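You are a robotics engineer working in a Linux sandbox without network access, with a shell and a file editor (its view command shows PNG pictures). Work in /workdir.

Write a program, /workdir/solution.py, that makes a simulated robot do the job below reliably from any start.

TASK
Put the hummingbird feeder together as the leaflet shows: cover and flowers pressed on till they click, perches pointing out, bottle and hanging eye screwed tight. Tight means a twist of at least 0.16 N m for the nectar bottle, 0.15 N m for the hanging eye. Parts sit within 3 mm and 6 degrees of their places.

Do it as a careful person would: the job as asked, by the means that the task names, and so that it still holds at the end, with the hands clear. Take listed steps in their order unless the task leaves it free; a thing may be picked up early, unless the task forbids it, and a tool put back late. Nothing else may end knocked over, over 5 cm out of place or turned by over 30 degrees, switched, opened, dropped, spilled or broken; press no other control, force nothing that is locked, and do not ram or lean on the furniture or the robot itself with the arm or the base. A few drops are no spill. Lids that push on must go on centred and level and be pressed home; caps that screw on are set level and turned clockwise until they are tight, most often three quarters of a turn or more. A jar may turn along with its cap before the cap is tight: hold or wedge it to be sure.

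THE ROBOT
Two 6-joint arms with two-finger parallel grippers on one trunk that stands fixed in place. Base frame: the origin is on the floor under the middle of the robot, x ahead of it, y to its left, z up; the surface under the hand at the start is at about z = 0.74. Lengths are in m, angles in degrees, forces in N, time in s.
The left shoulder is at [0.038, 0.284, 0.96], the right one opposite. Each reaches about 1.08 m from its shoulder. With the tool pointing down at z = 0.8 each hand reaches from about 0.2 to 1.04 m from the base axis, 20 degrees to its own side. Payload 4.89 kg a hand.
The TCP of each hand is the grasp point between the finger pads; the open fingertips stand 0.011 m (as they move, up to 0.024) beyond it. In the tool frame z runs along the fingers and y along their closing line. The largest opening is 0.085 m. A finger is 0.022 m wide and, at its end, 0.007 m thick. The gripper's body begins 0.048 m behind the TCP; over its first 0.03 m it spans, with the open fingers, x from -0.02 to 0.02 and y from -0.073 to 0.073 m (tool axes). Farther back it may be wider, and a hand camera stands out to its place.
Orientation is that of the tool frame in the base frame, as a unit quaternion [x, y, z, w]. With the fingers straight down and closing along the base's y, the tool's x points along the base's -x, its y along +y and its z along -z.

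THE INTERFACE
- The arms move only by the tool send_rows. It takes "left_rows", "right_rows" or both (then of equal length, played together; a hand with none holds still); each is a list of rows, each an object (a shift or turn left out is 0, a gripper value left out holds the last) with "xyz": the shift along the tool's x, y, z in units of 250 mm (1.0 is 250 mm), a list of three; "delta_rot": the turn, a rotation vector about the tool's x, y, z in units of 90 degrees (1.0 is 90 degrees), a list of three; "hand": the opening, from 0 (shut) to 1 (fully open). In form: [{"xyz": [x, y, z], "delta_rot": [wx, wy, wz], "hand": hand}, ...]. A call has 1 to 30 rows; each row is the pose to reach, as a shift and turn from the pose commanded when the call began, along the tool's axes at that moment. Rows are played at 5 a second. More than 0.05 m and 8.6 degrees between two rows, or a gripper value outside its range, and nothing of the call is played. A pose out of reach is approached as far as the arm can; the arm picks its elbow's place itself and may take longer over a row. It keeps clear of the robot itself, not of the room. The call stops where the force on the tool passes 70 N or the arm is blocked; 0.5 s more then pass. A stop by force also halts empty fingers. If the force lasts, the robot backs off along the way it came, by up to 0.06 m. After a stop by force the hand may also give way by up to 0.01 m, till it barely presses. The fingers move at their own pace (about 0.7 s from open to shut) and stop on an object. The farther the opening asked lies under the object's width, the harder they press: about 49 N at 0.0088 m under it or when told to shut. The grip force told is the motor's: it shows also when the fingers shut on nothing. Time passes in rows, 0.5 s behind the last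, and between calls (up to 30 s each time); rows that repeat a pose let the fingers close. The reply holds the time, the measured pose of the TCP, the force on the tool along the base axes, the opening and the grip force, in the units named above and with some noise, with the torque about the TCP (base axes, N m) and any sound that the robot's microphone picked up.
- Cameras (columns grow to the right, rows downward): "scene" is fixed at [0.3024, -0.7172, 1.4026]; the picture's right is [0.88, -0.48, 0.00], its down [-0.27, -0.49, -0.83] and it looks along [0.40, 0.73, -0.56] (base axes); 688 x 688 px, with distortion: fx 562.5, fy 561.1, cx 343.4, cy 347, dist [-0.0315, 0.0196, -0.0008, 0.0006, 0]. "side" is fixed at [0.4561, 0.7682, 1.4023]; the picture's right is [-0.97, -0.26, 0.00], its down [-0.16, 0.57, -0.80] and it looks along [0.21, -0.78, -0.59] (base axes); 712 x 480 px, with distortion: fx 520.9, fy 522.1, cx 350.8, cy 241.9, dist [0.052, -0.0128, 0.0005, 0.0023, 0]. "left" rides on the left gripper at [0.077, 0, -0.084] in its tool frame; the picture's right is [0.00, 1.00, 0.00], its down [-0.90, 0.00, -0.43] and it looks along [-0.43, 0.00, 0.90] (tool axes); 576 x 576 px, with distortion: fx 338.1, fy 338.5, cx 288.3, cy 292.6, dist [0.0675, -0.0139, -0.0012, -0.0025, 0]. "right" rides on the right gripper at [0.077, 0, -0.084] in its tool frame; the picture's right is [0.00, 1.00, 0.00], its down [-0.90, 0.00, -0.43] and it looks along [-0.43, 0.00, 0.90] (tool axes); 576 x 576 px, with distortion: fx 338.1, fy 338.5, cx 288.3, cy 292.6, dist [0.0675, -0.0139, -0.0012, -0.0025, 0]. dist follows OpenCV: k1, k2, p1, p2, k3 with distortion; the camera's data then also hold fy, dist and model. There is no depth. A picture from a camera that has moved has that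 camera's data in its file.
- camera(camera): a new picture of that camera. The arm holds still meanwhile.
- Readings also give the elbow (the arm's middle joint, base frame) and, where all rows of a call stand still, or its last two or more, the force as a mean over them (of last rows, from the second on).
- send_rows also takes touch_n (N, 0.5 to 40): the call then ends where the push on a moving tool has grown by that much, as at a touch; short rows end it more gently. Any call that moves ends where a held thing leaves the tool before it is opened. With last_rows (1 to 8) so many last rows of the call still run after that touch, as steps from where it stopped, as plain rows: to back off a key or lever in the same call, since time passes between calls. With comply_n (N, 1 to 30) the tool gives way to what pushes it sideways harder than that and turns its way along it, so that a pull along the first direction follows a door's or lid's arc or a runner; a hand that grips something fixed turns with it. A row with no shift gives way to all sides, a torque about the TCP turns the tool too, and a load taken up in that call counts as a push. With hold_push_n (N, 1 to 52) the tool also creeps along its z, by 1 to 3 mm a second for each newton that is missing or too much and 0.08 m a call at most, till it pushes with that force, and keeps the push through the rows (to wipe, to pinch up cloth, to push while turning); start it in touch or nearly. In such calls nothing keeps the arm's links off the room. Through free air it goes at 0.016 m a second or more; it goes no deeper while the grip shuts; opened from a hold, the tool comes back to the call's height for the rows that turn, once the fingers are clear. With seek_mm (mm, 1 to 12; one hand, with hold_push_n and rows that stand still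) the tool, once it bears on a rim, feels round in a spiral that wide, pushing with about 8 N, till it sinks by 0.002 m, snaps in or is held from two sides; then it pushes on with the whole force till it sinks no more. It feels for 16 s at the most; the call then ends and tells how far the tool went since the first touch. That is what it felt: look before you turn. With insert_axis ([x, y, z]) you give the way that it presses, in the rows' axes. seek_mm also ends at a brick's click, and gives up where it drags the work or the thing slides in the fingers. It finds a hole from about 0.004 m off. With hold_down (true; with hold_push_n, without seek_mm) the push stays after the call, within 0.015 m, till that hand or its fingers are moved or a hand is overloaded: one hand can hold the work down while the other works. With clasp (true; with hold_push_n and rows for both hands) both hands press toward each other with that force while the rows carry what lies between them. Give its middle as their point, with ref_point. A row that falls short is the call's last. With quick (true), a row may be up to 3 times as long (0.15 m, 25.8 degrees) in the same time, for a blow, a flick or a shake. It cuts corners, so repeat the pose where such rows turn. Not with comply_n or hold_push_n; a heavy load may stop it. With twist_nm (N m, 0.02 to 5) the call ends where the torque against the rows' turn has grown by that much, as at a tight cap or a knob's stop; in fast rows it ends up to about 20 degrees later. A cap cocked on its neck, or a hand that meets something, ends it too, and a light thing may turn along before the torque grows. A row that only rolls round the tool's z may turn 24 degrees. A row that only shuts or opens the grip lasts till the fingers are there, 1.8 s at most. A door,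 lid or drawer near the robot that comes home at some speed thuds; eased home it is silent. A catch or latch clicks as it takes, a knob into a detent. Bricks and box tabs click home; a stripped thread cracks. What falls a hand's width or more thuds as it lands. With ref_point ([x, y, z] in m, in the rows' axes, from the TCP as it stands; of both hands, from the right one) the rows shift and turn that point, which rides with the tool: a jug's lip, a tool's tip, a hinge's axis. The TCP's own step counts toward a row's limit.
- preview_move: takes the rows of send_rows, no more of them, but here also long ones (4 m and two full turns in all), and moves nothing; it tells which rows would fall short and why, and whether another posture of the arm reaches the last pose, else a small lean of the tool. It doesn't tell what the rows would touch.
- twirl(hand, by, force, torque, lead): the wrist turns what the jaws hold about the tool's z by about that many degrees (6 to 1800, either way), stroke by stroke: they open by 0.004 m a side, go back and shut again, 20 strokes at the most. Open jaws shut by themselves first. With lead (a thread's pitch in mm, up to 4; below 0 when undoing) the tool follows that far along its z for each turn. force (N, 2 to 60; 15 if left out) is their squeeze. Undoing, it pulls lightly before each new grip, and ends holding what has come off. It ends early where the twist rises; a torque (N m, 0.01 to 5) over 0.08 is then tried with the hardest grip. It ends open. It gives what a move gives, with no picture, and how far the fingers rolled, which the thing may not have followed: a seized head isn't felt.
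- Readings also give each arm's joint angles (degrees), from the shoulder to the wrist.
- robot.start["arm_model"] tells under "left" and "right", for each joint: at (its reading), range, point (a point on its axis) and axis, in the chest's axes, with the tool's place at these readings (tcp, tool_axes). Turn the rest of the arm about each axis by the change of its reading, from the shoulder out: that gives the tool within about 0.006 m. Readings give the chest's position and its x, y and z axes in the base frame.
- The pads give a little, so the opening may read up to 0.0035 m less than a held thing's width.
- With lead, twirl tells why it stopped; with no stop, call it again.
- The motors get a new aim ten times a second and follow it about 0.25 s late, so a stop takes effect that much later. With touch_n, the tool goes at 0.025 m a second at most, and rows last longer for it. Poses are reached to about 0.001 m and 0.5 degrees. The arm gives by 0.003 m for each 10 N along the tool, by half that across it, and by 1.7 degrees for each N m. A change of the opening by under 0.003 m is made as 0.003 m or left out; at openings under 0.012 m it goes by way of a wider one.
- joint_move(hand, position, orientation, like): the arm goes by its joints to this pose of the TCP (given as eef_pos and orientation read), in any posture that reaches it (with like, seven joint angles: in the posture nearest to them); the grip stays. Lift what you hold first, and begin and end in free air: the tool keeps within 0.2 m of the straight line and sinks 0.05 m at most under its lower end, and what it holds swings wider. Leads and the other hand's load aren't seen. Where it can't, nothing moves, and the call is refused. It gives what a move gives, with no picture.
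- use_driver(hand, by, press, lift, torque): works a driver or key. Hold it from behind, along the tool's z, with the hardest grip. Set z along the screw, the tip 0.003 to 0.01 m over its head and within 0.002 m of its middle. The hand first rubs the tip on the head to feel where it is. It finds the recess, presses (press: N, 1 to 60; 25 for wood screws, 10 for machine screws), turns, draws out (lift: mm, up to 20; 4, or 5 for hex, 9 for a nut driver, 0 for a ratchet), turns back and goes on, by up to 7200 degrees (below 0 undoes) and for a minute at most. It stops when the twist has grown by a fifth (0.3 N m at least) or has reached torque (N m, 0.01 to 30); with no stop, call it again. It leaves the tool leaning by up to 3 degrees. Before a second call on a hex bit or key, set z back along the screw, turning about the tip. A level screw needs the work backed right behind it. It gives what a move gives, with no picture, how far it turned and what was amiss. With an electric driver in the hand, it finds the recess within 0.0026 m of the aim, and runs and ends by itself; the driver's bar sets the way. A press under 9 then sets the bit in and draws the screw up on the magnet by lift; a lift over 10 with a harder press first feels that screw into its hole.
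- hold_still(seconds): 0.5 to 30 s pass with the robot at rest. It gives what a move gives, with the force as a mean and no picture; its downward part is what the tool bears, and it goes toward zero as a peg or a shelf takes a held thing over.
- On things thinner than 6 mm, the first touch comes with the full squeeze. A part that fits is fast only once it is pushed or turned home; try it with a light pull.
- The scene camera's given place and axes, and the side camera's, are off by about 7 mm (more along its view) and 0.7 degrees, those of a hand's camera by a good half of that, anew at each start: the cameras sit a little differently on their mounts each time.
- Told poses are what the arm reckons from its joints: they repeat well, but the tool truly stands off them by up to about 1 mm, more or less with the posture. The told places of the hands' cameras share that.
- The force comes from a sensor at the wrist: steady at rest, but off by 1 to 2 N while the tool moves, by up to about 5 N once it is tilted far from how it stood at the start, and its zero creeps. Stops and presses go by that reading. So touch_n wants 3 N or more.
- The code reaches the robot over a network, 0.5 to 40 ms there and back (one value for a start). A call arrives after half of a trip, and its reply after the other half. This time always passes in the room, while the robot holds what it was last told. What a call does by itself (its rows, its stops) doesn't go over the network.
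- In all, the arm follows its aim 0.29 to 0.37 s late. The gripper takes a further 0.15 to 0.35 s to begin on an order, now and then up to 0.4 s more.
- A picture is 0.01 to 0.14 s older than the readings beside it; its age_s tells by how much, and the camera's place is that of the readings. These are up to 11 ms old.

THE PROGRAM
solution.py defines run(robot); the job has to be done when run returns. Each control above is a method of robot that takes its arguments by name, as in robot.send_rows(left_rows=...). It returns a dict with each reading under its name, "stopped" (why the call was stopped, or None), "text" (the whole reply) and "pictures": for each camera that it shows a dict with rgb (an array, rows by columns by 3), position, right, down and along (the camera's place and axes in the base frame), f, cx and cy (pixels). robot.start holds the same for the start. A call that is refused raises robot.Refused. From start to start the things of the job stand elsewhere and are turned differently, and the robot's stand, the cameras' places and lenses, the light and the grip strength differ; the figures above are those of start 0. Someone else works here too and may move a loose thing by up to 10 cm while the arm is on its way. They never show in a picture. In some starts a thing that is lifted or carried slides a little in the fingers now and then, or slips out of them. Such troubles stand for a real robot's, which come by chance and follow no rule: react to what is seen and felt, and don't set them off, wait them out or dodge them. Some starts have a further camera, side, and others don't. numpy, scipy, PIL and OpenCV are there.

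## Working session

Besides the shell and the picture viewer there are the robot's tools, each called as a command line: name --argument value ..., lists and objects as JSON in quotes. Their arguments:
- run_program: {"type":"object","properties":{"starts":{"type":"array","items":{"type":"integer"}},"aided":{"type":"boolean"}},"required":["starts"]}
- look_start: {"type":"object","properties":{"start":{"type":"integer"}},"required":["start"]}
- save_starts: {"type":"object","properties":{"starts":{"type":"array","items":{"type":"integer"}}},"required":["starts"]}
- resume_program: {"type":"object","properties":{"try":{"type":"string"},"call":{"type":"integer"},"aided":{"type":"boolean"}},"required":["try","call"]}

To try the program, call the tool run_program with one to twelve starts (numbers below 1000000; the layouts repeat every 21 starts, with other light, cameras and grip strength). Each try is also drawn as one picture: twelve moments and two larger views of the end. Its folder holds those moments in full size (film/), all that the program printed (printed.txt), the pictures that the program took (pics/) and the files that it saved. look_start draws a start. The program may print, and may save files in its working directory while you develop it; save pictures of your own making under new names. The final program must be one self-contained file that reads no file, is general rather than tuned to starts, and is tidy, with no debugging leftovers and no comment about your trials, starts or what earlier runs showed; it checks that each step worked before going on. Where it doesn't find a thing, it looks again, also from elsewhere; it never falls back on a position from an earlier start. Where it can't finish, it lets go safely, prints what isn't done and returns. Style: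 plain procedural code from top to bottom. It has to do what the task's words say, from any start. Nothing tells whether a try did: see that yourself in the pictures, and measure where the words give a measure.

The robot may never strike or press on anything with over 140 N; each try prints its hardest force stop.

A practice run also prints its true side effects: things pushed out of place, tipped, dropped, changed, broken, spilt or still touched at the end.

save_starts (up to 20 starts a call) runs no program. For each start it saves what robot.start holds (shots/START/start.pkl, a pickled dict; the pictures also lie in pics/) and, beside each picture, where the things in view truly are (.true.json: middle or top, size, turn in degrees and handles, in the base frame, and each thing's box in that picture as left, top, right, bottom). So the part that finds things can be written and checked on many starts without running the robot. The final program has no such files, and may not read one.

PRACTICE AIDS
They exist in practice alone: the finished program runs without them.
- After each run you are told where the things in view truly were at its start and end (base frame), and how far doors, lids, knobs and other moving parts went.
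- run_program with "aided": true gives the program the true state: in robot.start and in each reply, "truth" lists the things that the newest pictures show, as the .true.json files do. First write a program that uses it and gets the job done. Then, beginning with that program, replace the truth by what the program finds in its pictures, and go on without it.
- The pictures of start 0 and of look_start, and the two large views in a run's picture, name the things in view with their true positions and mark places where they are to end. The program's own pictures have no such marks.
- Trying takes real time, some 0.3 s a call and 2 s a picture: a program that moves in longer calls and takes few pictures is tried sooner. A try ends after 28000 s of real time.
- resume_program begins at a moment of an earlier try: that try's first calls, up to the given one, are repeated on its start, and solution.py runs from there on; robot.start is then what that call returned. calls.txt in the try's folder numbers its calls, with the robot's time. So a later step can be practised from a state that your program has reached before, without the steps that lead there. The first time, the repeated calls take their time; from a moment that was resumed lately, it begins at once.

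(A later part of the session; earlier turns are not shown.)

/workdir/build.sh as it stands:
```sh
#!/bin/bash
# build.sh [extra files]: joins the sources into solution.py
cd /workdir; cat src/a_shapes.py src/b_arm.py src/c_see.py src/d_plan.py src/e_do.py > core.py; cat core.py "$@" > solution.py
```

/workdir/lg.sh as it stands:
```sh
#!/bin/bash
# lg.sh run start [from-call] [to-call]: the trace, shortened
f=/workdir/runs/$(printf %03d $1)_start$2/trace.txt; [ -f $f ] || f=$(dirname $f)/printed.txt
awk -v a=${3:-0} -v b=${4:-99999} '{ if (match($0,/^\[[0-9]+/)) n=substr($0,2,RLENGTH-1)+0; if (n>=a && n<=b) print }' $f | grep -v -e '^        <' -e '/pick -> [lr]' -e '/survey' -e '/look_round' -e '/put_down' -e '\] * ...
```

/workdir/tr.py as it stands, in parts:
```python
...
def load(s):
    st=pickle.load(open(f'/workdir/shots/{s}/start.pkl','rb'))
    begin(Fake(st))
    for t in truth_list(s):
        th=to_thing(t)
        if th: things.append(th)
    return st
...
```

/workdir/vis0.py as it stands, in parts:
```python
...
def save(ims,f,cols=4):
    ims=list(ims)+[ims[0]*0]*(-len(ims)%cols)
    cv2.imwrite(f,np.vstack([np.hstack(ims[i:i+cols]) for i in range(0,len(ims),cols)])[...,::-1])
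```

run_program --starts '[105,108,109,110,112,116,118,119,120,121,122,124]'

```text
start 105: the program ran to its end; ended at 853 s after 439 calls; force stops 0; side effects: none; picture: runs/055_start105/film.png
truly, at the start (base frame, m): nectar basin middle [0.715, -0.027, 0.754], turned 3.0 degrees; perch middle [0.617, -0.163, 0.754], turned -125.0 degrees; perch middle [0.692, 0.08, 0.754], turned -19.0 degrees; perch middle [0.587, 0.345, 0.754], turned 158.0 degrees; perch middle [0.886, 0.312, 0.754], turned 180.0 degrees; ant moat middle [0.903, 0.077, 0.748], turned 119.0 degrees; feeder cover middle [0.737, 0.212, 0.754], turned -87.0 degrees; feeding flower middle [0.861, -0.089, 0.751], turned 107.0 degrees; feeding flower middle [0.869, -0.311, 0.751], turned 94.0 degrees; feeding flower middle [0.843, -0.37, 0.751], turned 21.0 degrees; feeding flower middle [0.649, -0.23, 0.751], turned 84.0 degrees; nectar bottle middle [0.897, -0.245, 0.768], turned -68.0 degrees; hanging eye middle [0.843, -0.156, 0.747], turned 140.0 degrees; flower holder middle [0.755, -0.265, 0.747], turned -90.0 degrees
truly, at the end (base frame, m): nectar basin middle [0.563, -0.009, 0.754], turned 17.0 degrees; perch middle [0.545, -0.096, 0.772], turned -102.0 degrees; perch middle [0.65, -0.028, 0.772], turned -12.0 degrees; perch middle [0.583, 0.078, 0.772], turned 78.0 degrees; perch middle [0.477, 0.01, 0.772], turned 168.0 degrees; ant moat middle [0.563, -0.009, 0.892], turned 103.0 degrees; feeder cover middle [0.563, -0.009, 0.773], turned -102.0 degrees; feeding flower middle [0.554, -0.053, 0.775], turned 122.0 degrees; feeding flower middle [0.52, 0.001, 0.775], turned 136.0 degrees; feeding flower middle [0.573, 0.035, 0.775], turned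 65.0 degrees; feeding flower middle [0.607, -0.018, 0.775], turned 105.0 degrees; nectar bottle middle [0.563, -0.009, 0.834], turned -111.0 degrees; hanging eye middle [0.563, -0.009, 0.91], turned 128.0 degrees
The bottle is tight, with 0.31 N m after 2.0 turns.
The eye is tight, with 0.29 N m after 4.0 turns.
The feeder is put together.

start 108: the program ran to its end; ended at 1095 s after 538 calls; force stops 0; side effects: none; picture: runs/055_start108/film.png
truly, at the start (base frame, m): nectar basin middle [0.919, -0.015, 0.754], turned -82.0 degrees; perch middle [0.777, 0.427, 0.754], turned -35.0 degrees; perch middle [0.718, -0.017, 0.754], turned -41.0 degrees; perch middle [0.647, 0.255, 0.754], turned -164.0 degrees; perch middle [0.868, 0.419, 0.754], turned -5.0 degrees; ant moat middle [0.884, -0.325, 0.748], turned 166.0 degrees; feeder cover middle [0.806, 0.231, 0.754], turned -74.0 degrees; feeding flower middle [0.74, 0.104, 0.751], turned 35.0 degrees; feeding flower middle [0.67, -0.268, 0.751], turned -147.0 degrees; feeding flower middle [0.668, 0.083, 0.751], turned 80.0 degrees; feeding flower middle [0.808, -0.019, 0.751], turned 169.0 degrees; nectar bottle middle [0.604, -0.281, 0.768], turned 10.0 degrees; hanging eye middle [0.838, -0.157, 0.747], turned 137.0 degrees; flower holder middle [0.755, -0.215, 0.747], turned -90.0 degrees
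truly, at the end (base frame, m): nectar basin middle [0.561, -0.066, 0.754], turned -1.0 degrees; perch middle [0.519, -0.143, 0.772], turned -119.0 degrees; perch middle [0.605, 0.012, 0.772], turned 61.0 degrees; perch middle [0.484, -0.023, 0.772], turned 151.0 degrees; perch middle [0.639, -0.108, 0.772], turned -29.0 degrees; ant moat middle [0.561, -0.065, 0.892], turned -163.0 degrees; feeder cover middle [0.561, -0.066, 0.773], turned -119.0 degrees; feeding flower middle [0.583, -0.026, 0.775], turned 74.0 degrees; feeding flower middle [0.601, -0.087, 0.775], turned -173.0 degrees; feeding flower middle [0.54, -0.105, 0.775], turned 75.0 degrees; feeding flower middle [0.522, -0.044, 0.775], turned -170.0 degrees; nectar bottle middle [0.561, -0.066, 0.834], turned -113.0 degrees; hanging eye middle [0.561, -0.066, 0.91], turned 129.0 degrees
The bottle is tight, with 0.26 N m after 2.0 turns.
The eye is tight, with 0.26 N m after 4.0 turns.
The feeder is put together.

start 109: the program ran to its end; ended at 1033 s after 513 calls; force stops 0; side effects: none; picture: runs/055_start109/film.png
truly, at the start (base frame, m): nectar basin middle [0.698, 0.034, 0.754], turned -106.0 degrees; perch middle [0.723, 0.335, 0.754], turned 62.0 degrees; perch middle [0.819, 0.391, 0.754], turned 34.0 degrees; perch middle [0.829, 0.088, 0.754], turned -77.0 degrees; perch middle [0.721, 0.25, 0.754], turned 82.0 degrees; ant moat middle [0.773, -0.372, 0.748], turned -23.0 degrees; feeder cover middle [0.869, 0.229, 0.754], turned 175.0 degrees; feeding flower middle [0.849, -0.155, 0.751], turned -61.0 degrees; feeding flower middle [0.904, 0.091, 0.751], turned 154.0 degrees; feeding flower middle [0.914, -0.034, 0.751], turned 53.0 degrees; feeding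 flower middle [0.852, -0.045, 0.751], turned 76.0 degrees; nectar bottle middle [0.784, -0.276, 0.768], turned -3.0 degrees; hanging eye middle [0.836, -0.23, 0.747], turned -10.0 degrees; flower holder middle [0.713, -0.209, 0.747], turned -78.0 degrees; bottle holder middle [0.94, -0.16, 0.753], turned -90.0 degrees
truly, at the end (base frame, m): nectar basin middle [0.631, 0.023, 0.754], turned -100.0 degrees; perch middle [0.651, 0.11, 0.772], turned 77.0 degrees; perch middle [0.717, 0.003, 0.772], turned -13.0 degrees; perch middle [0.611, -0.064, 0.772], turned -103.0 degrees; perch middle [0.544, 0.043, 0.772], turned 167.0 degrees; ant moat middle [0.631, 0.023, 0.892], turned 15.0 degrees; feeder cover middle [0.631, 0.023, 0.773], turned 167.0 degrees; feeding flower middle [0.587, 0.033, 0.775], turned -25.0 degrees; feeding flower middle [0.675, 0.013, 0.775], turned 144.0 degrees; feeding flower middle [0.621, -0.021, 0.775], turned 146.0 degrees; feeding flower middle [0.641, 0.067, 0.775], turned 104.0 degrees; nectar bottle middle [0.631, 0.023, 0.834], turned 30.0 degrees; hanging eye middle [0.631, 0.023, 0.91], turned 143.0 degrees
The bottle is tight, with 0.29 N m after 2.0 turns.
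The eye is tight, with 0.26 N m after 4.0 turns.
The feeder is put together.

start 110: the program ran to its end; ended at 988 s after 491 calls; force stops 0; side effects: none; picture: runs/055_start110/film.png
truly, at the start (base frame, m): nectar basin middle [0.959, -0.031, 0.754], turned 5.0 degrees; perch middle [0.771, 0.006, 0.754], turned 175.0 degrees; perch middle [0.767, 0.33, 0.754], turned -6.0 degrees; perch middle [0.649, 0.13, 0.754], turned -133.0 degrees; perch middle [0.865, 0.367, 0.754], turned -63.0 degrees; ant moat middle [0.847, -0.246, 0.748], turned 105.0 degrees; feeder cover middle [0.882, 0.179, 0.754], turned 107.0 degrees; feeding flower middle [0.861, -0.031, 0.751], turned 111.0 degrees; feeding flower middle [0.955, -0.247, 0.751], turned 16.0 degrees; feeding flower middle [0.802, -0.082, 0.751], turned -142.0 degrees; feeding flower middle [0.628, -0.148, 0.751], turned 16.0 degrees; nectar bottle middle [0.787, -0.445, 0.768], turned 97.0 degrees; hanging eye middle [0.92, -0.312, 0.747], turned 178.0 degrees; flower holder middle [0.73, -0.233, 0.747], turned -77.0 degrees
truly, at the end (base frame, m): nectar basin middle [0.558, -0.009, 0.754], turned -144.0 degrees; perch middle [0.555, 0.08, 0.772], turned 92.0 degrees; perch middle [0.647, -0.006, 0.772], turned 2.0 degrees; perch middle [0.561, -0.098, 0.772], turned -88.0 degrees; perch middle [0.469, -0.012, 0.772], turned -178.0 degrees; ant moat middle [0.558, -0.009, 0.892], turned 136.0 degrees; feeder cover middle [0.558, -0.009, 0.773], turned 92.0 degrees; feeding flower middle [0.513, -0.011, 0.775], turned 134.0 degrees; feeding flower middle [0.603, -0.008, 0.775], turned 47.0 degrees; feeding flower middle [0.557, 0.036, 0.775], turned -109.0 degrees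; feeding flower middle [0.56, -0.054, 0.775], turned 16.0 degrees; nectar bottle middle [0.558, -0.009, 0.834], turned 20.0 degrees; hanging eye middle [0.558, -0.009, 0.91], turned 127.0 degrees
The bottle is tight, with 0.29 N m after 2.0 turns.
The eye is tight, with 0.27 N m after 4.0 turns.
The feeder is put together.

start 112: the program ran to its end; ended at 1025 s after 520 calls; force stops 0; side effects: none; picture: runs/055_start112/film.png
truly, at the start (base frame, m): nectar basin middle [0.767, -0.068, 0.754], turned -143.0 degrees; perch middle [0.651, 0.21, 0.754], turned 31.0 degrees; perch middle [0.717, 0.124, 0.754], turned -101.0 degrees; perch middle [0.704, 0.354, 0.754], turned 75.0 degrees; perch middle [0.976, 0.383, 0.754], turned 96.0 degrees; ant moat middle [0.882, -0.373, 0.748], turned -76.0 degrees; feeder cover middle [0.914, 0.168, 0.754], turned 102.0 degrees; feeding flower middle [1.008, 0.015, 0.751], turned 149.0 degrees; feeding flower middle [0.617, -0.037, 0.751], turned 12.0 degrees; feeding flower middle [0.601, -0.399, 0.751], turned 98.0 degrees; feeding flower middle [0.819, -0.302, 0.751], turned 1.0 degrees; nectar bottle middle [1.01, -0.061, 0.768], turned -138.0 degrees; hanging eye middle [0.969, -0.352, 0.747], turned 155.0 degrees; flower holder middle [0.755, -0.265, 0.747], turned -90.0 degrees
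truly, at the end (base frame, m): nectar basin middle [0.56, -0.19, 0.754], turned -155.0 degrees; perch middle [0.639, -0.148, 0.772], turned 28.0 degrees; perch middle [0.482, -0.231, 0.772], turned -152.0 degrees; perch middle [0.602, -0.268, 0.772], turned -62.0 degrees; perch middle [0.519, -0.111, 0.772], turned 118.0 degrees; ant moat middle [0.561, -0.19, 0.892], turned -101.0 degrees; feeder cover middle [0.56, -0.19, 0.773], turned 28.0 degrees; feeding flower middle [0.521, -0.211, 0.775], turned -114.0 degrees; feeding flower middle [0.6, -0.169, 0.775], turned 2.0 degrees; feeding flower middle [0.581, -0.23, 0.775], turned 115.0 degrees; feeding flower middle [0.539, -0.15, 0.775], turned 16.0 degrees; nectar bottle middle [0.56, -0.19, 0.834], turned -148.0 degrees; hanging eye middle [0.56, -0.19, 0.91], turned 100.0 degrees
The bottle is tight, with 0.28 N m after 2.0 turns.
The eye is tight, with 0.29 N m after 4.1 turns.
The feeder is put together.

start 116: the program ran to its end; ended at 938 s after 465 calls; force stops 0; side effects: none; picture: runs/055_start116/film.png
truly, at the start (base frame, m): nectar basin middle [0.745, 0.049, 0.754], turned 4.0 degrees; perch middle [0.943, 0.385, 0.754], turned -36.0 degrees; perch middle [0.844, 0.027, 0.754], turned -90.0 degrees; perch middle [0.636, 0.23, 0.754], turned -123.0 degrees; perch middle [0.716, 0.417, 0.754], turned -60.0 degrees; ant moat middle [0.603, -0.027, 0.748], turned -174.0 degrees; feeder cover middle [0.879, 0.235, 0.754], turned -73.0 degrees; feeding flower middle [0.934, 0.015, 0.751], turned -124.0 degrees; feeding flower middle [0.78, -0.245, 0.75], turned 63.0 degrees; feeding flower middle [0.847, -0.119, 0.751], turned -79.0 degrees; feeding flower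 middle [0.928, -0.337, 0.751], turned -28.0 degrees; nectar bottle middle [0.923, -0.22, 0.768], turned -81.0 degrees; hanging eye middle [0.844, -0.391, 0.747], turned 166.0 degrees; flower holder middle [0.738, -0.177, 0.747], turned -92.0 degrees
truly, at the end (base frame, m): nectar basin middle [0.736, 0.112, 0.754], turned 4.0 degrees; perch middle [0.825, 0.114, 0.772], turned 1.0 degrees; perch middle [0.734, 0.201, 0.772], turned 91.0 degrees; perch middle [0.647, 0.11, 0.772], turned -179.0 degrees; perch middle [0.738, 0.023, 0.772], turned -89.0 degrees; ant moat middle [0.736, 0.112, 0.892], turned -160.0 degrees; feeder cover middle [0.736, 0.112, 0.773], turned -89.0 degrees; feeding flower middle [0.735, 0.157, 0.775], turned -112.0 degrees; feeding flower middle [0.781, 0.113, 0.775], turned -10.0 degrees; feeding flower middle [0.737, 0.067, 0.775], turned -69.0 degrees; feeding flower middle [0.691, 0.111, 0.775], turned 20.0 degrees; nectar bottle middle [0.736, 0.112, 0.834], turned 67.0 degrees; hanging eye middle [0.736, 0.112, 0.91], turned 138.0 degrees
The bottle is tight, with 0.26 N m after 2.0 turns.
The eye is tight, with 0.26 N m after 4.0 turns.
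The feeder is put together.

start 118: the program ran to its end; ended at 852 s after 433 calls; force stops 0; side effects: none; picture: runs/055_start118/film.png
truly, at the start (base frame, m): nectar basin middle [0.88, 0.018, 0.754], turned -65.0 degrees; perch middle [0.631, 0.317, 0.754], turned 24.0 degrees; perch middle [0.734, 0.318, 0.754], turned -95.0 degrees; perch middle [0.994, 0.408, 0.754], turned -62.0 degrees; perch middle [0.727, 0.121, 0.754], turned 133.0 degrees; ant moat middle [0.702, -0.033, 0.748], turned 64.0 degrees; feeder cover middle [0.888, 0.228, 0.754], turned -40.0 degrees; feeding flower middle [0.911, -0.116, 0.751], turned 102.0 degrees; feeding flower middle [0.94, -0.414, 0.75], turned 19.0 degrees; feeding flower middle [0.856, -0.152, 0.751], turned 119.0 degrees; feeding flower middle [0.86, -0.097, 0.751], turned 31.0 degrees; nectar bottle middle [0.958, -0.338, 0.768], turned -87.0 degrees; hanging eye middle [0.733, -0.374, 0.747], turned 28.0 degrees; flower holder middle [0.755, -0.215, 0.747], turned -90.0 degrees
truly, at the end (base frame, m): nectar basin middle [0.56, -0.176, 0.754], turned -114.0 degrees; perch middle [0.635, -0.224, 0.772], turned -33.0 degrees; perch middle [0.609, -0.101, 0.772], turned 57.0 degrees; perch middle [0.512, -0.25, 0.772], turned -123.0 degrees; perch middle [0.486, -0.128, 0.772], turned 147.0 degrees; ant moat middle [0.56, -0.176, 0.892], turned 59.0 degrees; feeder cover middle [0.56, -0.176, 0.773], turned -33.0 degrees; feeding flower middle [0.522, -0.152, 0.775], turned 129.0 degrees; feeding flower middle [0.585, -0.138, 0.775], turned 117.0 degrees; feeding flower middle [0.598, -0.2, 0.775], turned 126.0 degrees; feeding flower middle [0.536, -0.214, 0.775],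 turned 41.0 degrees; nectar bottle middle [0.56, -0.176, 0.834], turned 31.0 degrees; hanging eye middle [0.56, -0.176, 0.91], turned 121.0 degrees
The bottle is tight, with 0.26 N m after 2.0 turns.
The eye is tight, with 0.26 N m after 4.0 turns.
The feeder is put together.

start 119: the program ran to its end; ended at 865 s after 433 calls; force stops 0; side effects: none; picture: runs/055_start119/film.png
truly, at the start (base frame, m): nectar basin middle [0.827, 0.003, 0.754], turned 85.0 degrees; perch middle [0.84, 0.356, 0.754], turned 119.0 degrees; perch middle [0.792, 0.2, 0.754], turned -87.0 degrees; perch middle [0.69, 0.248, 0.754], turned 59.0 degrees; perch middle [0.912, 0.456, 0.754], turned -44.0 degrees; ant moat middle [0.689, -0.154, 0.748], turned 49.0 degrees; feeder cover middle [0.958, 0.204, 0.754], turned -69.0 degrees; feeding flower middle [0.875, -0.375, 0.751], turned 43.0 degrees; feeding flower middle [0.779, 0.11, 0.751], turned 112.0 degrees; feeding flower middle [0.92, -0.128, 0.751], turned -22.0 degrees; feeding flower middle [0.667, 0.009, 0.751], turned -39.0 degrees; nectar bottle middle [0.994, -0.029, 0.768], turned 27.0 degrees; hanging eye middle [0.882, -0.239, 0.747], turned -99.0 degrees; flower holder middle [0.805, -0.215, 0.747], turned -90.0 degrees; bottle holder middle [0.99, -0.16, 0.753], turned -90.0 degrees
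truly, at the end (base frame, m): nectar basin middle [0.56, 0.133, 0.754], turned 99.0 degrees; perch middle [0.542, 0.22, 0.772], turned 102.0 degrees; perch middle [0.578, 0.046, 0.772], turned -78.0 degrees; perch middle [0.473, 0.115, 0.772], turned -168.0 degrees; perch middle [0.647, 0.151, 0.772], turned 12.0 degrees; ant moat middle [0.56, 0.133, 0.892], turned 69.0 degrees; feeder cover middle [0.56, 0.133, 0.773], turned -78.0 degrees; feeding flower middle [0.551, 0.177, 0.775], turned 101.0 degrees; feeding flower middle [0.604, 0.142, 0.775], turned 114.0 degrees; feeding flower middle [0.516, 0.124, 0.775], turned 10.0 degrees; feeding flower middle [0.569, 0.089, 0.775], turned -16.0 degrees; nectar bottle middle [0.56, 0.133, 0.834], turned -75.0 degrees; hanging eye middle [0.56, 0.133, 0.91], turned 152.0 degrees
The bottle is tight, with 0.27 N m after 2.0 turns.
The eye is tight, with 0.28 N m after 4.0 turns.
The feeder is put together.

start 120: the program ran to its end; ended at 675 s after 361 calls; force stops 0; side effects: none; picture: runs/055_start120/film.png
truly, at the start (base frame, m): nectar basin middle [0.909, 0.002, 0.754], turned 178.0 degrees; perch middle [0.777, -0.086, 0.754], turned 103.0 degrees; perch middle [0.776, 0.401, 0.754], turned 67.0 degrees; perch middle [0.602, 0.19, 0.754], turned -113.0 degrees; perch middle [0.632, 0.103, 0.754], turned -6.0 degrees; ant moat middle [0.975, -0.375, 0.748], turned 99.0 degrees; feeder cover middle [0.889, 0.261, 0.754], turned -104.0 degrees; feeding flower middle [0.784, -0.006, 0.751], turned -15.0 degrees; feeding flower middle [0.776, 0.056, 0.751], turned -12.0 degrees; feeding flower middle [0.683, -0.038, 0.751], turned 175.0 degrees; feeding flower middle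 [0.728, -0.009, 0.751], turned -8.0 degrees; nectar bottle middle [0.897, -0.219, 0.772], turned 113.0 degrees; hanging eye middle [0.83, -0.21, 0.747], turned -75.0 degrees; flower holder middle [0.755, -0.265, 0.747], turned -90.0 degrees
truly, at the end (base frame, m): nectar basin middle [0.645, -0.001, 0.754], turned -110.0 degrees; perch middle [0.622, 0.086, 0.772], turned 105.0 degrees; perch middle [0.559, -0.023, 0.772], turned -165.0 degrees; perch middle [0.667, -0.087, 0.772], turned -75.0 degrees; perch middle [0.731, 0.022, 0.772], turned 15.0 degrees; ant moat middle [0.975, -0.375, 0.748], turned 99.0 degrees; feeder cover middle [0.645, -0.001, 0.773], turned -75.0 degrees; feeding flower middle [0.601, -0.012, 0.775], turned 13.0 degrees; feeding flower middle [0.688, 0.011, 0.775], turned -14.0 degrees; feeding flower middle [0.633, 0.043, 0.775], turned -156.0 degrees; feeding flower middle [0.656, -0.044, 0.775], turned -2.0 degrees; nectar bottle middle [0.645, -0.001, 0.84], turned -85.0 degrees; hanging eye middle [0.83, -0.21, 0.747], turned -75.0 degrees
Stopped: no bottle is to be seen.
Not mounted: bottle, moat, eye.

start 121: the program ran to its end; ended at 924 s after 450 calls; force stops 0; side effects: none; picture: runs/055_start121/film.png
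truly, at the start (base frame, m): nectar basin middle [0.854, -0.107, 0.754], turned -90.0 degrees; perch middle [0.977, -0.126, 0.754], turned 126.0 degrees; perch middle [0.629, 0.301, 0.754], turned -152.0 degrees; perch middle [0.82, 0.2, 0.754], turned -14.0 degrees; perch middle [1.068, 0.25, 0.754], turned -18.0 degrees; ant moat middle [0.913, -0.493, 0.748], turned 98.0 degrees; feeder cover middle [0.865, 0.065, 0.754], turned 4.0 degrees; feeding flower middle [0.67, -0.372, 0.751], turned -8.0 degrees; feeding flower middle [1.04, -0.301, 0.751], turned -70.0 degrees; feeding flower middle [0.881, -0.339, 0.751], turned -48.0 degrees; feeding flower middle [0.925, -0.393, 0.751], turned 75.0 degrees; nectar bottle middle [0.835, -0.22, 0.768], turned 106.0 degrees; hanging eye middle [0.728, -0.116, 0.747], turned -98.0 degrees; flower holder middle [0.755, -0.315, 0.747], turned -90.0 degrees
truly, at the end (base frame, m): nectar basin middle [0.616, 0.038, 0.754], turned -70.0 degrees; perch middle [0.589, -0.046, 0.771], turned -108.0 degrees; perch middle [0.531, 0.065, 0.772], turned 162.0 degrees; perch middle [0.701, 0.011, 0.772], turned -18.0 degrees; perch middle [0.643, 0.123, 0.772], turned 72.0 degrees; ant moat middle [0.616, 0.038, 0.892], turned 136.0 degrees; feeder cover middle [0.616, 0.038, 0.773], turned -18.0 degrees; feeding flower middle [0.602, -0.005, 0.775], turned 28.0 degrees; feeding flower middle [0.573, 0.052, 0.775], turned 166.0 degrees; feeding flower middle [0.659, 0.025, 0.775], turned -15.0 degrees; feeding flower middle [0.63, 0.081, 0.775], turned 113.0 degrees; nectar bottle middle [0.616, 0.038, 0.834], turned -117.0 degrees; hanging eye middle [0.616, 0.038, 0.91], turned -46.0 degrees
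The bottle is tight, with 0.27 N m after 2.0 turns.
The eye is tight, with 0.28 N m after 4.0 turns.
The feeder is put together.

start 122: the program ran to its end; ended at 944 s after 485 calls; force stops 0; side effects: none; picture: runs/055_start122/film.png
truly, at the start (base frame, m): nectar basin middle [0.613, 0.013, 0.754], turned 101.0 degrees; perch middle [0.825, 0.327, 0.754], turned 63.0 degrees; perch middle [0.602, 0.224, 0.754], turned -125.0 degrees; perch middle [0.672, 0.144, 0.754], turned -48.0 degrees; perch middle [0.941, 0.337, 0.754], turned -11.0 degrees; ant moat middle [0.675, -0.328, 0.748], turned -140.0 degrees; feeder cover middle [0.846, 0.107, 0.754], turned -78.0 degrees; feeding flower middle [1.006, -0.285, 0.751], turned -110.0 degrees; feeding flower middle [0.837, -0.313, 0.751], turned 129.0 degrees; feeding flower middle [0.948, -0.303, 0.751], turned 1.0 degrees; feeding flower middle [0.775, -0.058, 0.751], turned -86.0 degrees; nectar bottle middle [0.858, -0.102, 0.768], turned 117.0 degrees; hanging eye middle [1.055, -0.228, 0.747], turned -24.0 degrees; flower holder middle [0.755, -0.215, 0.747], turned -90.0 degrees
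truly, at the end (base frame, m): nectar basin middle [0.615, -0.027, 0.754], turned 106.0 degrees; perch middle [0.576, 0.053, 0.772], turned 116.0 degrees; perch middle [0.535, -0.067, 0.772], turned -154.0 degrees; perch middle [0.695, 0.012, 0.772], turned 26.0 degrees; perch middle [0.653, -0.107, 0.772], turned -64.0 degrees; ant moat middle [0.614, -0.027, 0.892], turned -107.0 degrees; feeder cover middle [0.615, -0.027, 0.773], turned -64.0 degrees; feeding flower middle [0.634, -0.068, 0.775], turned -73.0 degrees; feeding flower middle [0.655, -0.008, 0.775], turned 158.0 degrees; feeding flower middle [0.595, 0.013, 0.775], turned 44.0 degrees; feeding flower middle [0.574, -0.047, 0.775], turned -73.0 degrees; nectar bottle middle [0.615, -0.027, 0.834], turned -116.0 degrees; hanging eye middle [0.615, -0.027, 0.91], turned -149.0 degrees
The bottle is tight, with 0.26 N m after 2.0 turns.
The eye is tight, with 0.26 N m after 4.0 turns.
The feeder is put together.

start 124: the program ran to its end; ended at 960 s after 483 calls; force stops 0; side effects: none; picture: runs/055_start124/film.png
truly, at the start (base frame, m): nectar basin middle [0.86, -0.094, 0.754], turned -78.0 degrees; perch middle [0.687, 0.336, 0.754], turned 53.0 degrees; perch middle [0.741, -0.158, 0.754], turned 173.0 degrees; perch middle [0.653, 0.085, 0.754], turned -149.0 degrees; perch middle [0.766, 0.259, 0.754], turned 155.0 degrees; ant moat middle [0.619, -0.142, 0.748], turned -155.0 degrees; feeder cover middle [0.922, 0.123, 0.754], turned -40.0 degrees; feeding flower middle [0.959, -0.332, 0.751], turned 39.0 degrees; feeding flower middle [0.969, -0.424, 0.751], turned 160.0 degrees; feeding flower middle [0.819, -0.292, 0.751], turned -63.0 degrees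; feeding flower middle [0.64, -0.413, 0.751], turned 66.0 degrees; nectar bottle middle [0.863, -0.426, 0.768], turned 121.0 degrees; hanging eye middle [1.01, -0.087, 0.747], turned -89.0 degrees; flower holder middle [0.755, -0.315, 0.747], turned -90.0 degrees
truly, at the end (base frame, m): nectar basin middle [0.758, -0.009, 0.754], turned -59.0 degrees; perch middle [0.844, 0.015, 0.772], turned 16.0 degrees; perch middle [0.782, -0.095, 0.772], turned -74.0 degrees; perch middle [0.673, -0.033, 0.772], turned -164.0 degrees; perch middle [0.734, 0.076, 0.772], turned 106.0 degrees; ant moat middle [0.759, -0.01, 0.892], turned -152.0 degrees; feeder cover middle [0.758, -0.009, 0.773], turned -74.0 degrees; feeding flower middle [0.802, 0.003, 0.775], turned 59.0 degrees; feeding flower middle [0.746, 0.034, 0.775], turned -156.0 degrees; feeding flower middle [0.771, -0.053, 0.775], turned -41.0 degrees; feeding flower middle [0.715, -0.022, 0.775], turned 40.0 degrees; nectar bottle middle [0.758, -0.009, 0.834], turned -112.0 degrees; hanging eye middle [0.758, -0.009, 0.91], turned 141.0 degrees
The bottle is tight, with 0.26 N m after 2.0 turns.
The eye is tight, with 0.26 N m after 4.0 turns.
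The feeder is put together.
```

```bash
cd /workdir; ls runs/055_start120; awk 'NR>=285' runs/055_start120/calls.txt | head -50 | tr '\n' ';'; ls runs/055_start120/pics | grep png | sort -n | tail -45 | tr '\n' ' '
```

```text
calls.txt
film
film.png
pics
printed.txt
solution.py
285 527.0 s send_rows;286 530.0 s send_rows;287 531.2 s send_rows;288 532.9 s send_rows;289 532.9 s camera;290 535.4 s send_rows;291 535.4 s camera;292 539.1 s send_rows;293 539.1 s camera;294 543.0 s send_rows;295 543.0 s camera;296 563.2 s send_rows;297 564.6 s send_rows;298 566.0 s send_rows;299 567.4 s send_rows;300 572.0 s send_rows;301 577.0 s send_rows;302 577.0 s camera;303 580.7 s send_rows;304 580.8 s camera;305 584.5 s send_rows;306 584.5 s camera;307 592.0 s send_rows;308 594.2 s send_rows;309 594.3 s camera;310 596.8 s send_rows;311 596.8 s camera;312 598.9 s send_rows;313 598.9 s camera;314 601.2 s send_rows;315 601.2 s camera;316 604.7 s send_rows;317 607.0 s send_rows;318 607.0 s camera;319 609.5 s send_rows;320 609.6 s camera;321 611.7 s send_rows;322 611.7 s camera;323 614.0 s send_rows;324 614.0 s camera;325 619.4 s send_rows;326 621.9 s send_rows;327 621.9 s camera;328 624.4 s send_rows;329 624.4 s camera;330 626.6 s send_rows;331 626.6 s camera;332 628.9 s send_rows;333 628.9 s camera;334 632.4 s send_rows;261_left.png 264_right.png 271_right.png 277_right.png 279_right.png 288_left.png 289_right.png 295_left.png 298_left.png 304_left.png 309_left.png 314_left.png 319_left.png 325_left.png 330_left.png 332_left.png 334_left.png 336_left.png 344_right.png 346_right.png 348_right.png 352_left.png 354_left.png 356_left.png 358_left.png 361_right.png 363_right.png 365_right.png 367_right.png 370_left.png 372_left.png 375_left.png 377_left.png 380_right.png 382_right.png 384_right.png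 386_right.png 389_left.png 391_left.png 393_left.png 395_left.png 399_right.png 401_right.png 403_right.png 405_right.png 
```

View /workdir/runs/055_start120/film.png

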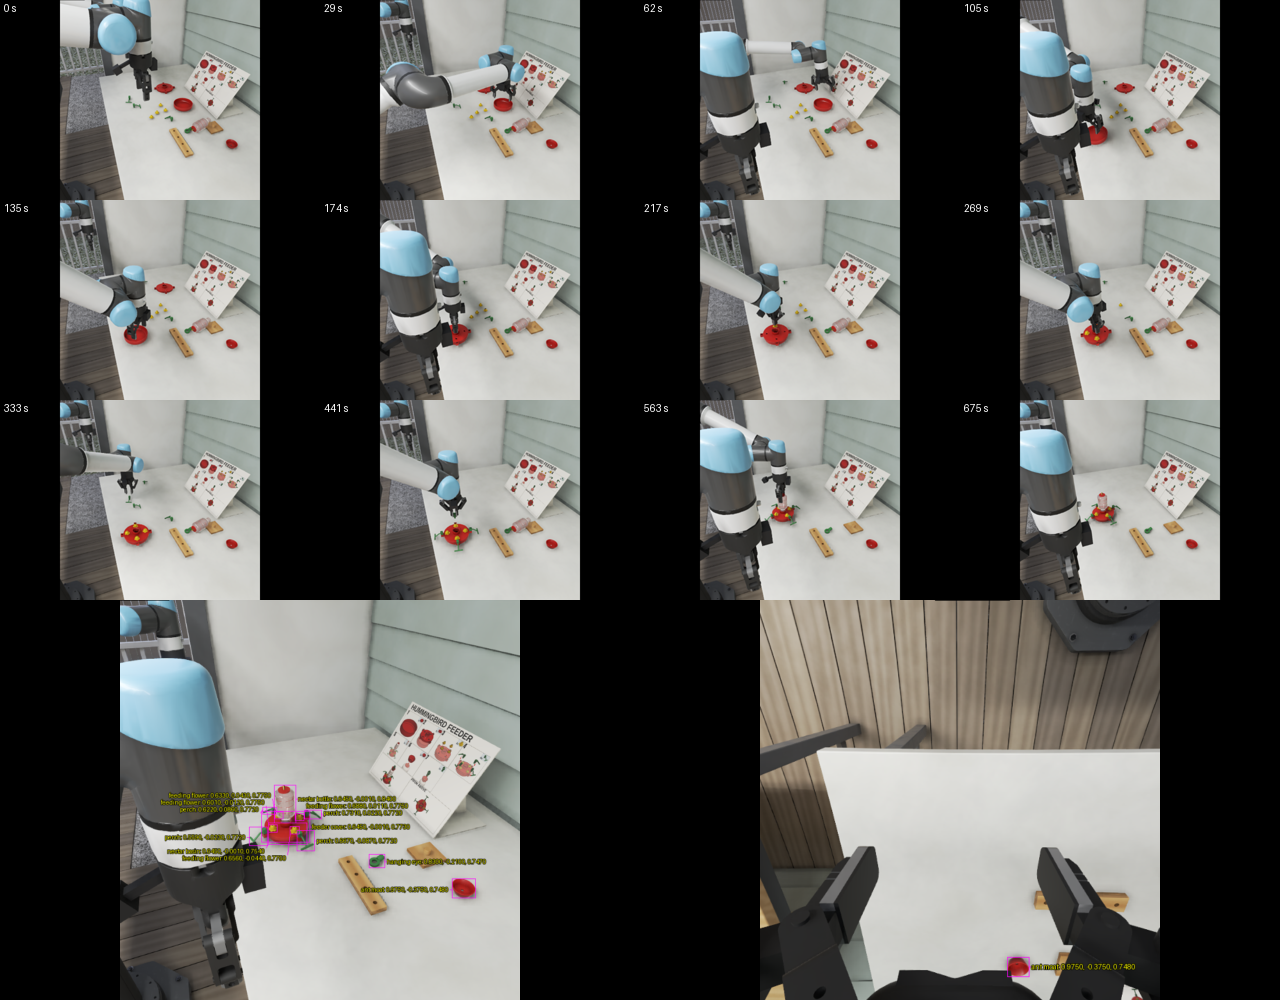

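```bash
cd /workdir; awk 'NR>=250 && NR<=300' runs/055_start120/calls.txt | sed 's/ s send_rows//; s/ s camera/ CAM/' | tr '\n' ';'; python - <<'E'
from PIL import Image, ImageDraw
import glob,json
fs=sorted(glob.glob('/workdir/runs/055_start120/pics/*.png'),key=lambda f:int(f.split('/')[-1].split('_')[0]))
fs=[f for f in fs if 288<=int(f.split('/')[-1].split('_')[0])<=336]
out=Image.new('RGB',(4*380,((len(fs)+3)//4)*380))
for k,f in enumerate(fs):
    im=Image.open(f).convert('RGB').resize((380,380)); ImageDraw.Draw(im).text((4,4),f.split('/')[-1],fill=(255,0,255)); out.paste(im,(k%4*380,k//4*380))
    print(f.split('/')[-1],json.load(open(f[:-4]+'.json'))['position'])
out.save('/workdir/v/a.png')
E
```

```text
250 472.4 CAM;251 473.5;252 476.3;253 478.5;254 479.9;255 481.5;256 481.5 CAM;257 485.6;258 488.4;259 488.4 CAM;260 490.4;261 492.8;262 494.0;263 495.9;264 495.9 CAM;265 497.8;266 500.4;267 501.6;268 503.2;269 503.2 CAM;270 505.0;271 507.4;272 508.6;273 510.3;274 510.3 CAM;275 512.2;276 515.0;277 516.2;278 517.9;279 517.9 CAM;280 519.8;281 522.4;282 523.6;283 525.2;284 525.2 CAM;285 527.0;286 530.0;287 531.2;288 532.9;289 532.9 CAM;290 535.4;291 535.4 CAM;292 539.1;293 539.1 CAM;294 543.0;295 543.0 CAM;296 563.2;297 564.6;298 566.0;299 567.4;300 572.0;288_left.png [0.5936, 0.1905, 1.0104]
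289_right.png [0.6711, 0.046, 0.9959]
295_left.png [0.596, 0.1515, 0.9655]
298_left.png [0.5547, -0.1526, 0.9943]
304_left.png [0.5567, -0.1515, 0.9951]
309_left.png [0.5573, -0.1507, 0.9954]
314_left.png [0.5574, -0.1495, 0.9947]
319_left.png [0.5586, -0.1492, 0.9952]
325_left.png [0.5598, -0.1479, 0.9951]
330_left.png [0.5611, -0.1476, 0.9958]
332_left.png [0.5748, -0.092, 1.0016]
334_left.png [0.5106, -0.1488, 1.0013]
336_left.png [0.5771, -0.2027, 1.0018]
```

View /workdir/v/a.png

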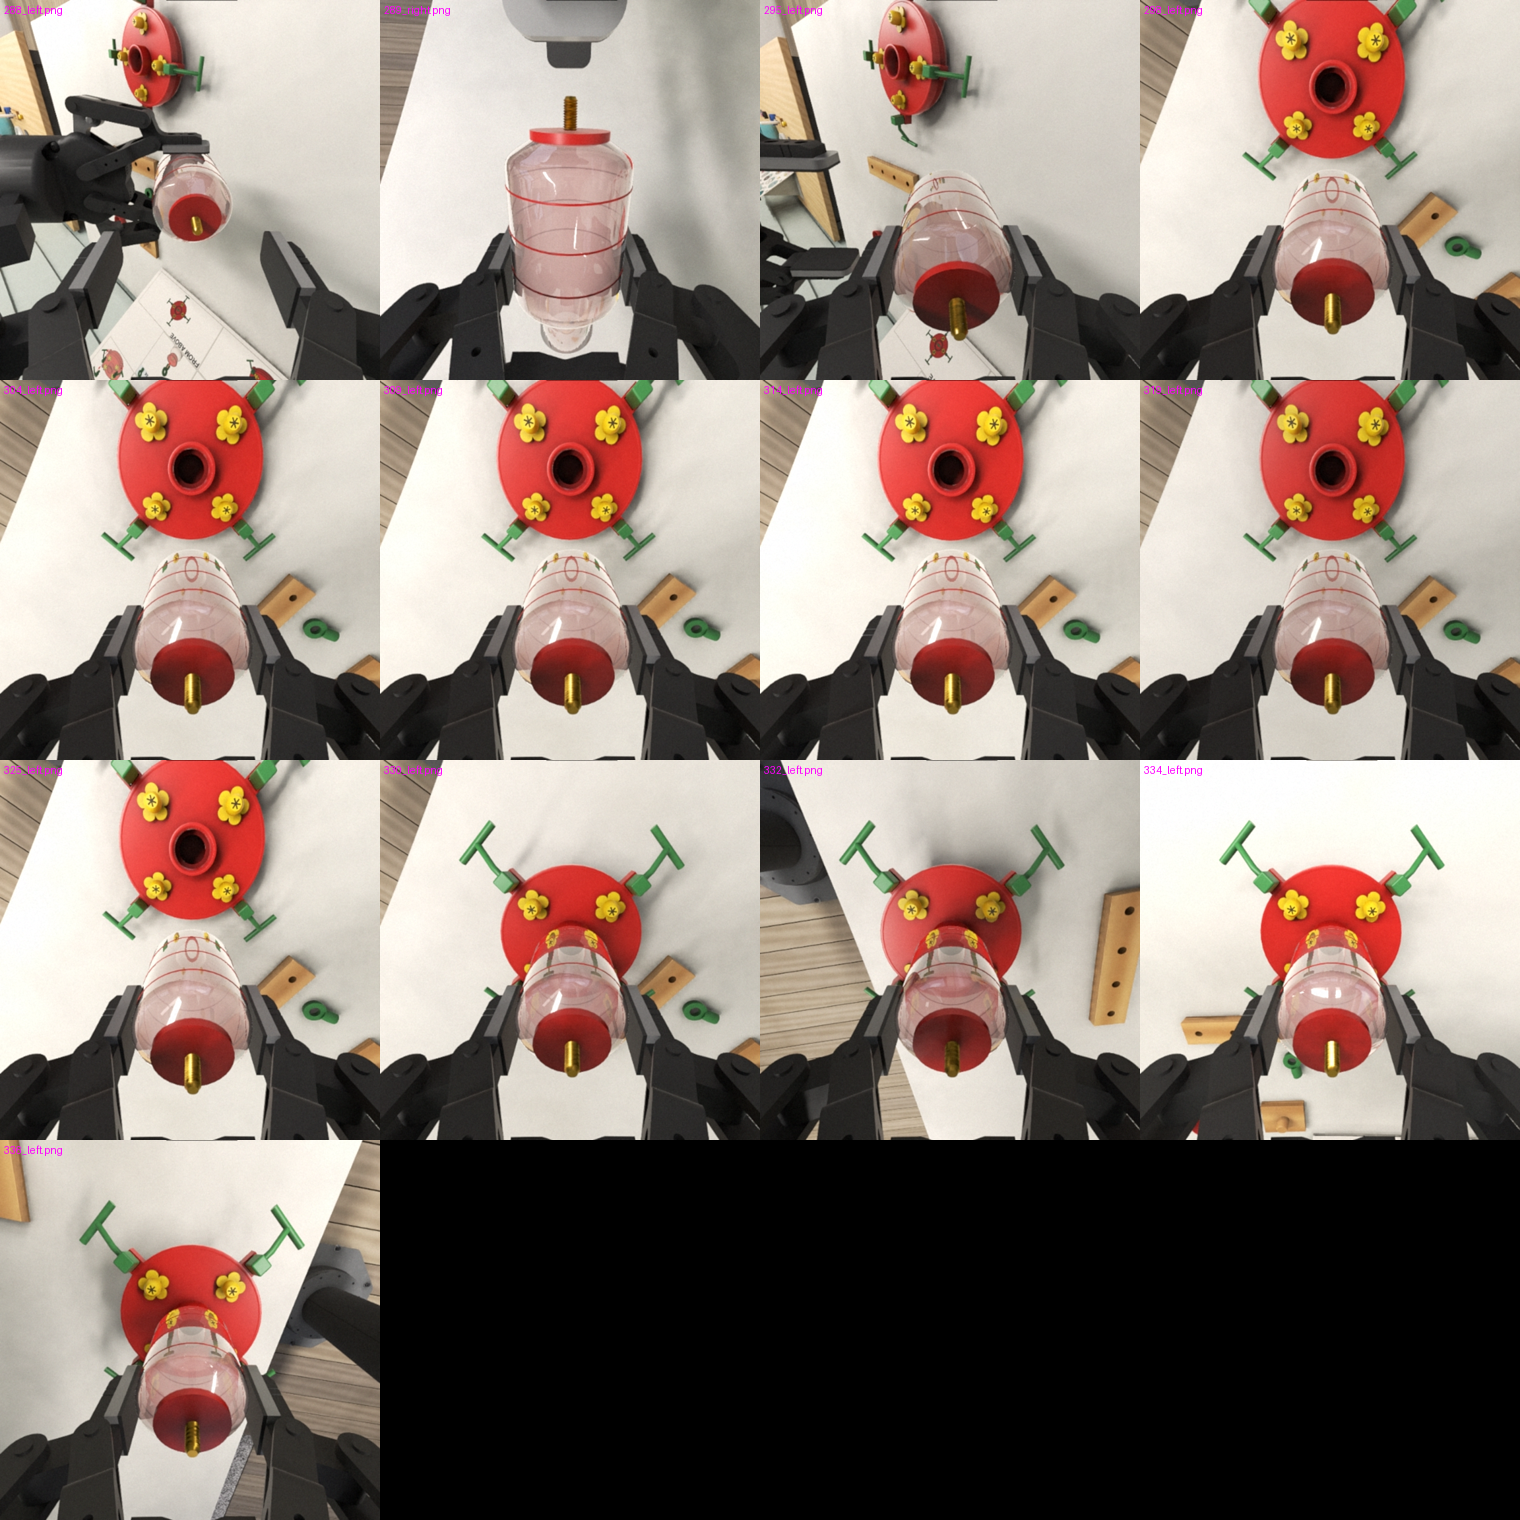

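```bash
cd /workdir; ./build.sh dbg.py
```

```text
(no output)
```

run_program --starts '[120]' --aided true

```text
start 120: the program ran to its end; ended at 830 s after 432 calls; force stops 0; side effects: none; picture: runs/056_start120/film.png
truly, at the start (base frame, m): nectar basin middle [0.909, 0.002, 0.754], turned 178.0 degrees; perch middle [0.777, -0.086, 0.754], turned 103.0 degrees; perch middle [0.776, 0.401, 0.754], turned 67.0 degrees; perch middle [0.602, 0.19, 0.754], turned -113.0 degrees; perch middle [0.632, 0.103, 0.754], turned -6.0 degrees; ant moat middle [0.975, -0.375, 0.748], turned 99.0 degrees; feeder cover middle [0.889, 0.261, 0.754], turned -104.0 degrees; feeding flower middle [0.784, -0.006, 0.751], turned -15.0 degrees; feeding flower middle [0.776, 0.056, 0.751], turned -12.0 degrees; feeding flower middle [0.683, -0.038, 0.751], turned 175.0 degrees; feeding flower middle [0.728, -0.009, 0.751], turned -8.0 degrees; nectar bottle middle [0.897, -0.219, 0.772], turned 113.0 degrees; hanging eye middle [0.83, -0.21, 0.747], turned -75.0 degrees; flower holder middle [0.755, -0.265, 0.747], turned -90.0 degrees
truly, at the end (base frame, m): nectar basin middle [0.567, -0.146, 0.754], turned 90.0 degrees; perch middle [0.577, -0.057, 0.772], turned 84.0 degrees; perch middle [0.557, -0.234, 0.772], turned -96.0 degrees; perch middle [0.479, -0.136, 0.772], turned 174.0 degrees; perch middle [0.655, -0.156, 0.772], turned -6.0 degrees; ant moat middle [0.567, -0.145, 0.892], turned 121.0 degrees; feeder cover middle [0.567, -0.146, 0.773], turned -96.0 degrees; feeding flower middle [0.572, -0.101, 0.775], turned -9.0 degrees; feeding flower middle [0.562, -0.19, 0.775], turned -37.0 degrees; feeding flower middle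 [0.612, -0.15, 0.775], turned 169.0 degrees; feeding flower middle [0.522, -0.141, 0.775], turned -7.0 degrees; nectar bottle middle [0.567, -0.146, 0.834], turned -102.0 degrees; hanging eye middle [0.567, -0.146, 0.91], turned 116.0 degrees
The bottle is tight, with 0.27 N m after 2.0 turns.
The eye is tight, with 0.26 N m after 4.0 turns.
The feeder is put together.
```

```bash
cd /workdir; cp final_a.py solution.py; ./lg.sh 56 120 235 310
```

```text
[235|439s] follow <bottle [897.1 -218.5 768.] z[-0.97, -0.23, -0.0]> -> True like[0.82, 0.96] err[0.1 0.5 -4.] tilt96
[238|446s] take right <bottle [897.1 -218.5 768.] z[-0.97, -0.23, -0.0]> 56 -> True opening 55.2
[239|447s] hand_over right
[244|456s] measure_grip bottle moved [-1.2 -0.2 -2.8] [0.2 -8.3 0.5] [0.78, 1.61] err[-0.1 -1.4 -0.7] tilt52
[247|462s] take left <bottle [668.9 63.6 887.3] z[0.0, 0.8, 0.6]> 56 -> True opening 55.2
[250|465s] measure_grip bottle moved [1.2 1.2 -1.5] [-1. -0. 1.] [0.63, 0.71] err[-1.3 0.2 -1.] tilt52
[250|465s] /hand_over -> left 
[253|473s] measure_grip bottle moved [-0. -0.5 0.9] [-0. -0.2 0.2] [0.65, 0.74] err[-1.2 -0.5 -1.]
[253|473s] follow <base [567. -148.1 763.5]> -> True like[0.97, 0.74] err[-0. -0.1 0.]
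[255|479s] lower left [567. -148.1 771.] 1.20 4.00 -> 5.57 load[1.1, 0.01]
[255|479s] /insert -> [0. 0. 31.] 
[255|479s] screw_tight left
[258|487s] screw_by left 109.10 -> True load[19.8, 0.04] z867.2 roll124
[263|496s] take left <bottle [567.3 -149.3 840.]> 56 -> True opening 55.6
[266|507s] screw_by left 220.40 -> True load[18.8, 0.03] z867.2 roll125
[271|516s] take left <bottle [567.1 -147.7 840.]> 56 -> True opening 56.0
[274|529s] screw_by left 220.10 -> True load[19.6, 0.05] z867.3 roll125
[279|538s] take left <bottle [565.4 -148. 840.]> 56 -> True opening 56.0
[282|546s] screw_by left 219.90 -> False load[1.3, -0.04] z868.1 roll55
[285|549s] screw_by left 2.50 -> True load[29.0, 0.18] z868.0 roll57
[286|550s] screw_by left 2.50 -> True load[28.9, 0.21] z868.0 roll60
[288|552s] screw_by left 2.50 -> True load[32.4, 0.23] z867.9 roll62
[289|553s] screw_by left 2.50 -> True load[33.1, 0.27] z867.9 roll64
[291|555s] /screw_tight -> True 
[295|562s] follow <base [566.5 -147.2 763.5]> -> True like[0.95, 0.47] err[0.5 -0.2 0.]
[295|562s] follow <base [566.5 -147.2 763.5]> -> True like[0.95, 0.47] err[0.5 -0.2 0.]
[297|567s] follow <base [566.4 -147.1 763.5]> #2 -> True like[0.95, 0.84] err[0.4 -0.1 0.]
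[297|567s] sits <flower [611.7 -152.4 775.2]> [0.57, 1.0]
[297|567s] === MOUNT moat cpu 23 
[297|567s] plan_pick 1 24 (right <moat [975.5 -376.6 748.2]> pinch(w54 low0 l15) 70) 0.7s
[300|577s] follow <moat [975.3 -375.7 748.2]> -> True like[0.98, 0.99] err[0.3 -0.7 0.2]
[303|584s] take right <moat [975.3 -375.7 748.2]> 54 -> True opening 52.8
[306|589s] measure_grip moat moved [0.1 -1.4 0.6] [-0.2 -0.3 -0.6] [0.93, 1.0] err[1.2 -0.4 -1.]
[306|589s] follow <base [567.4 -147.5 763.5]> -> True like[0.97, 0.47] err[1.4 -0.5 0.]
[308|595s] lower right [567.4 -147.5 885.] 1.20 -1.50 -> 2.52 load[0.4, 0.0]
[308|595s] /insert -> [0. 0. 145.] 
```

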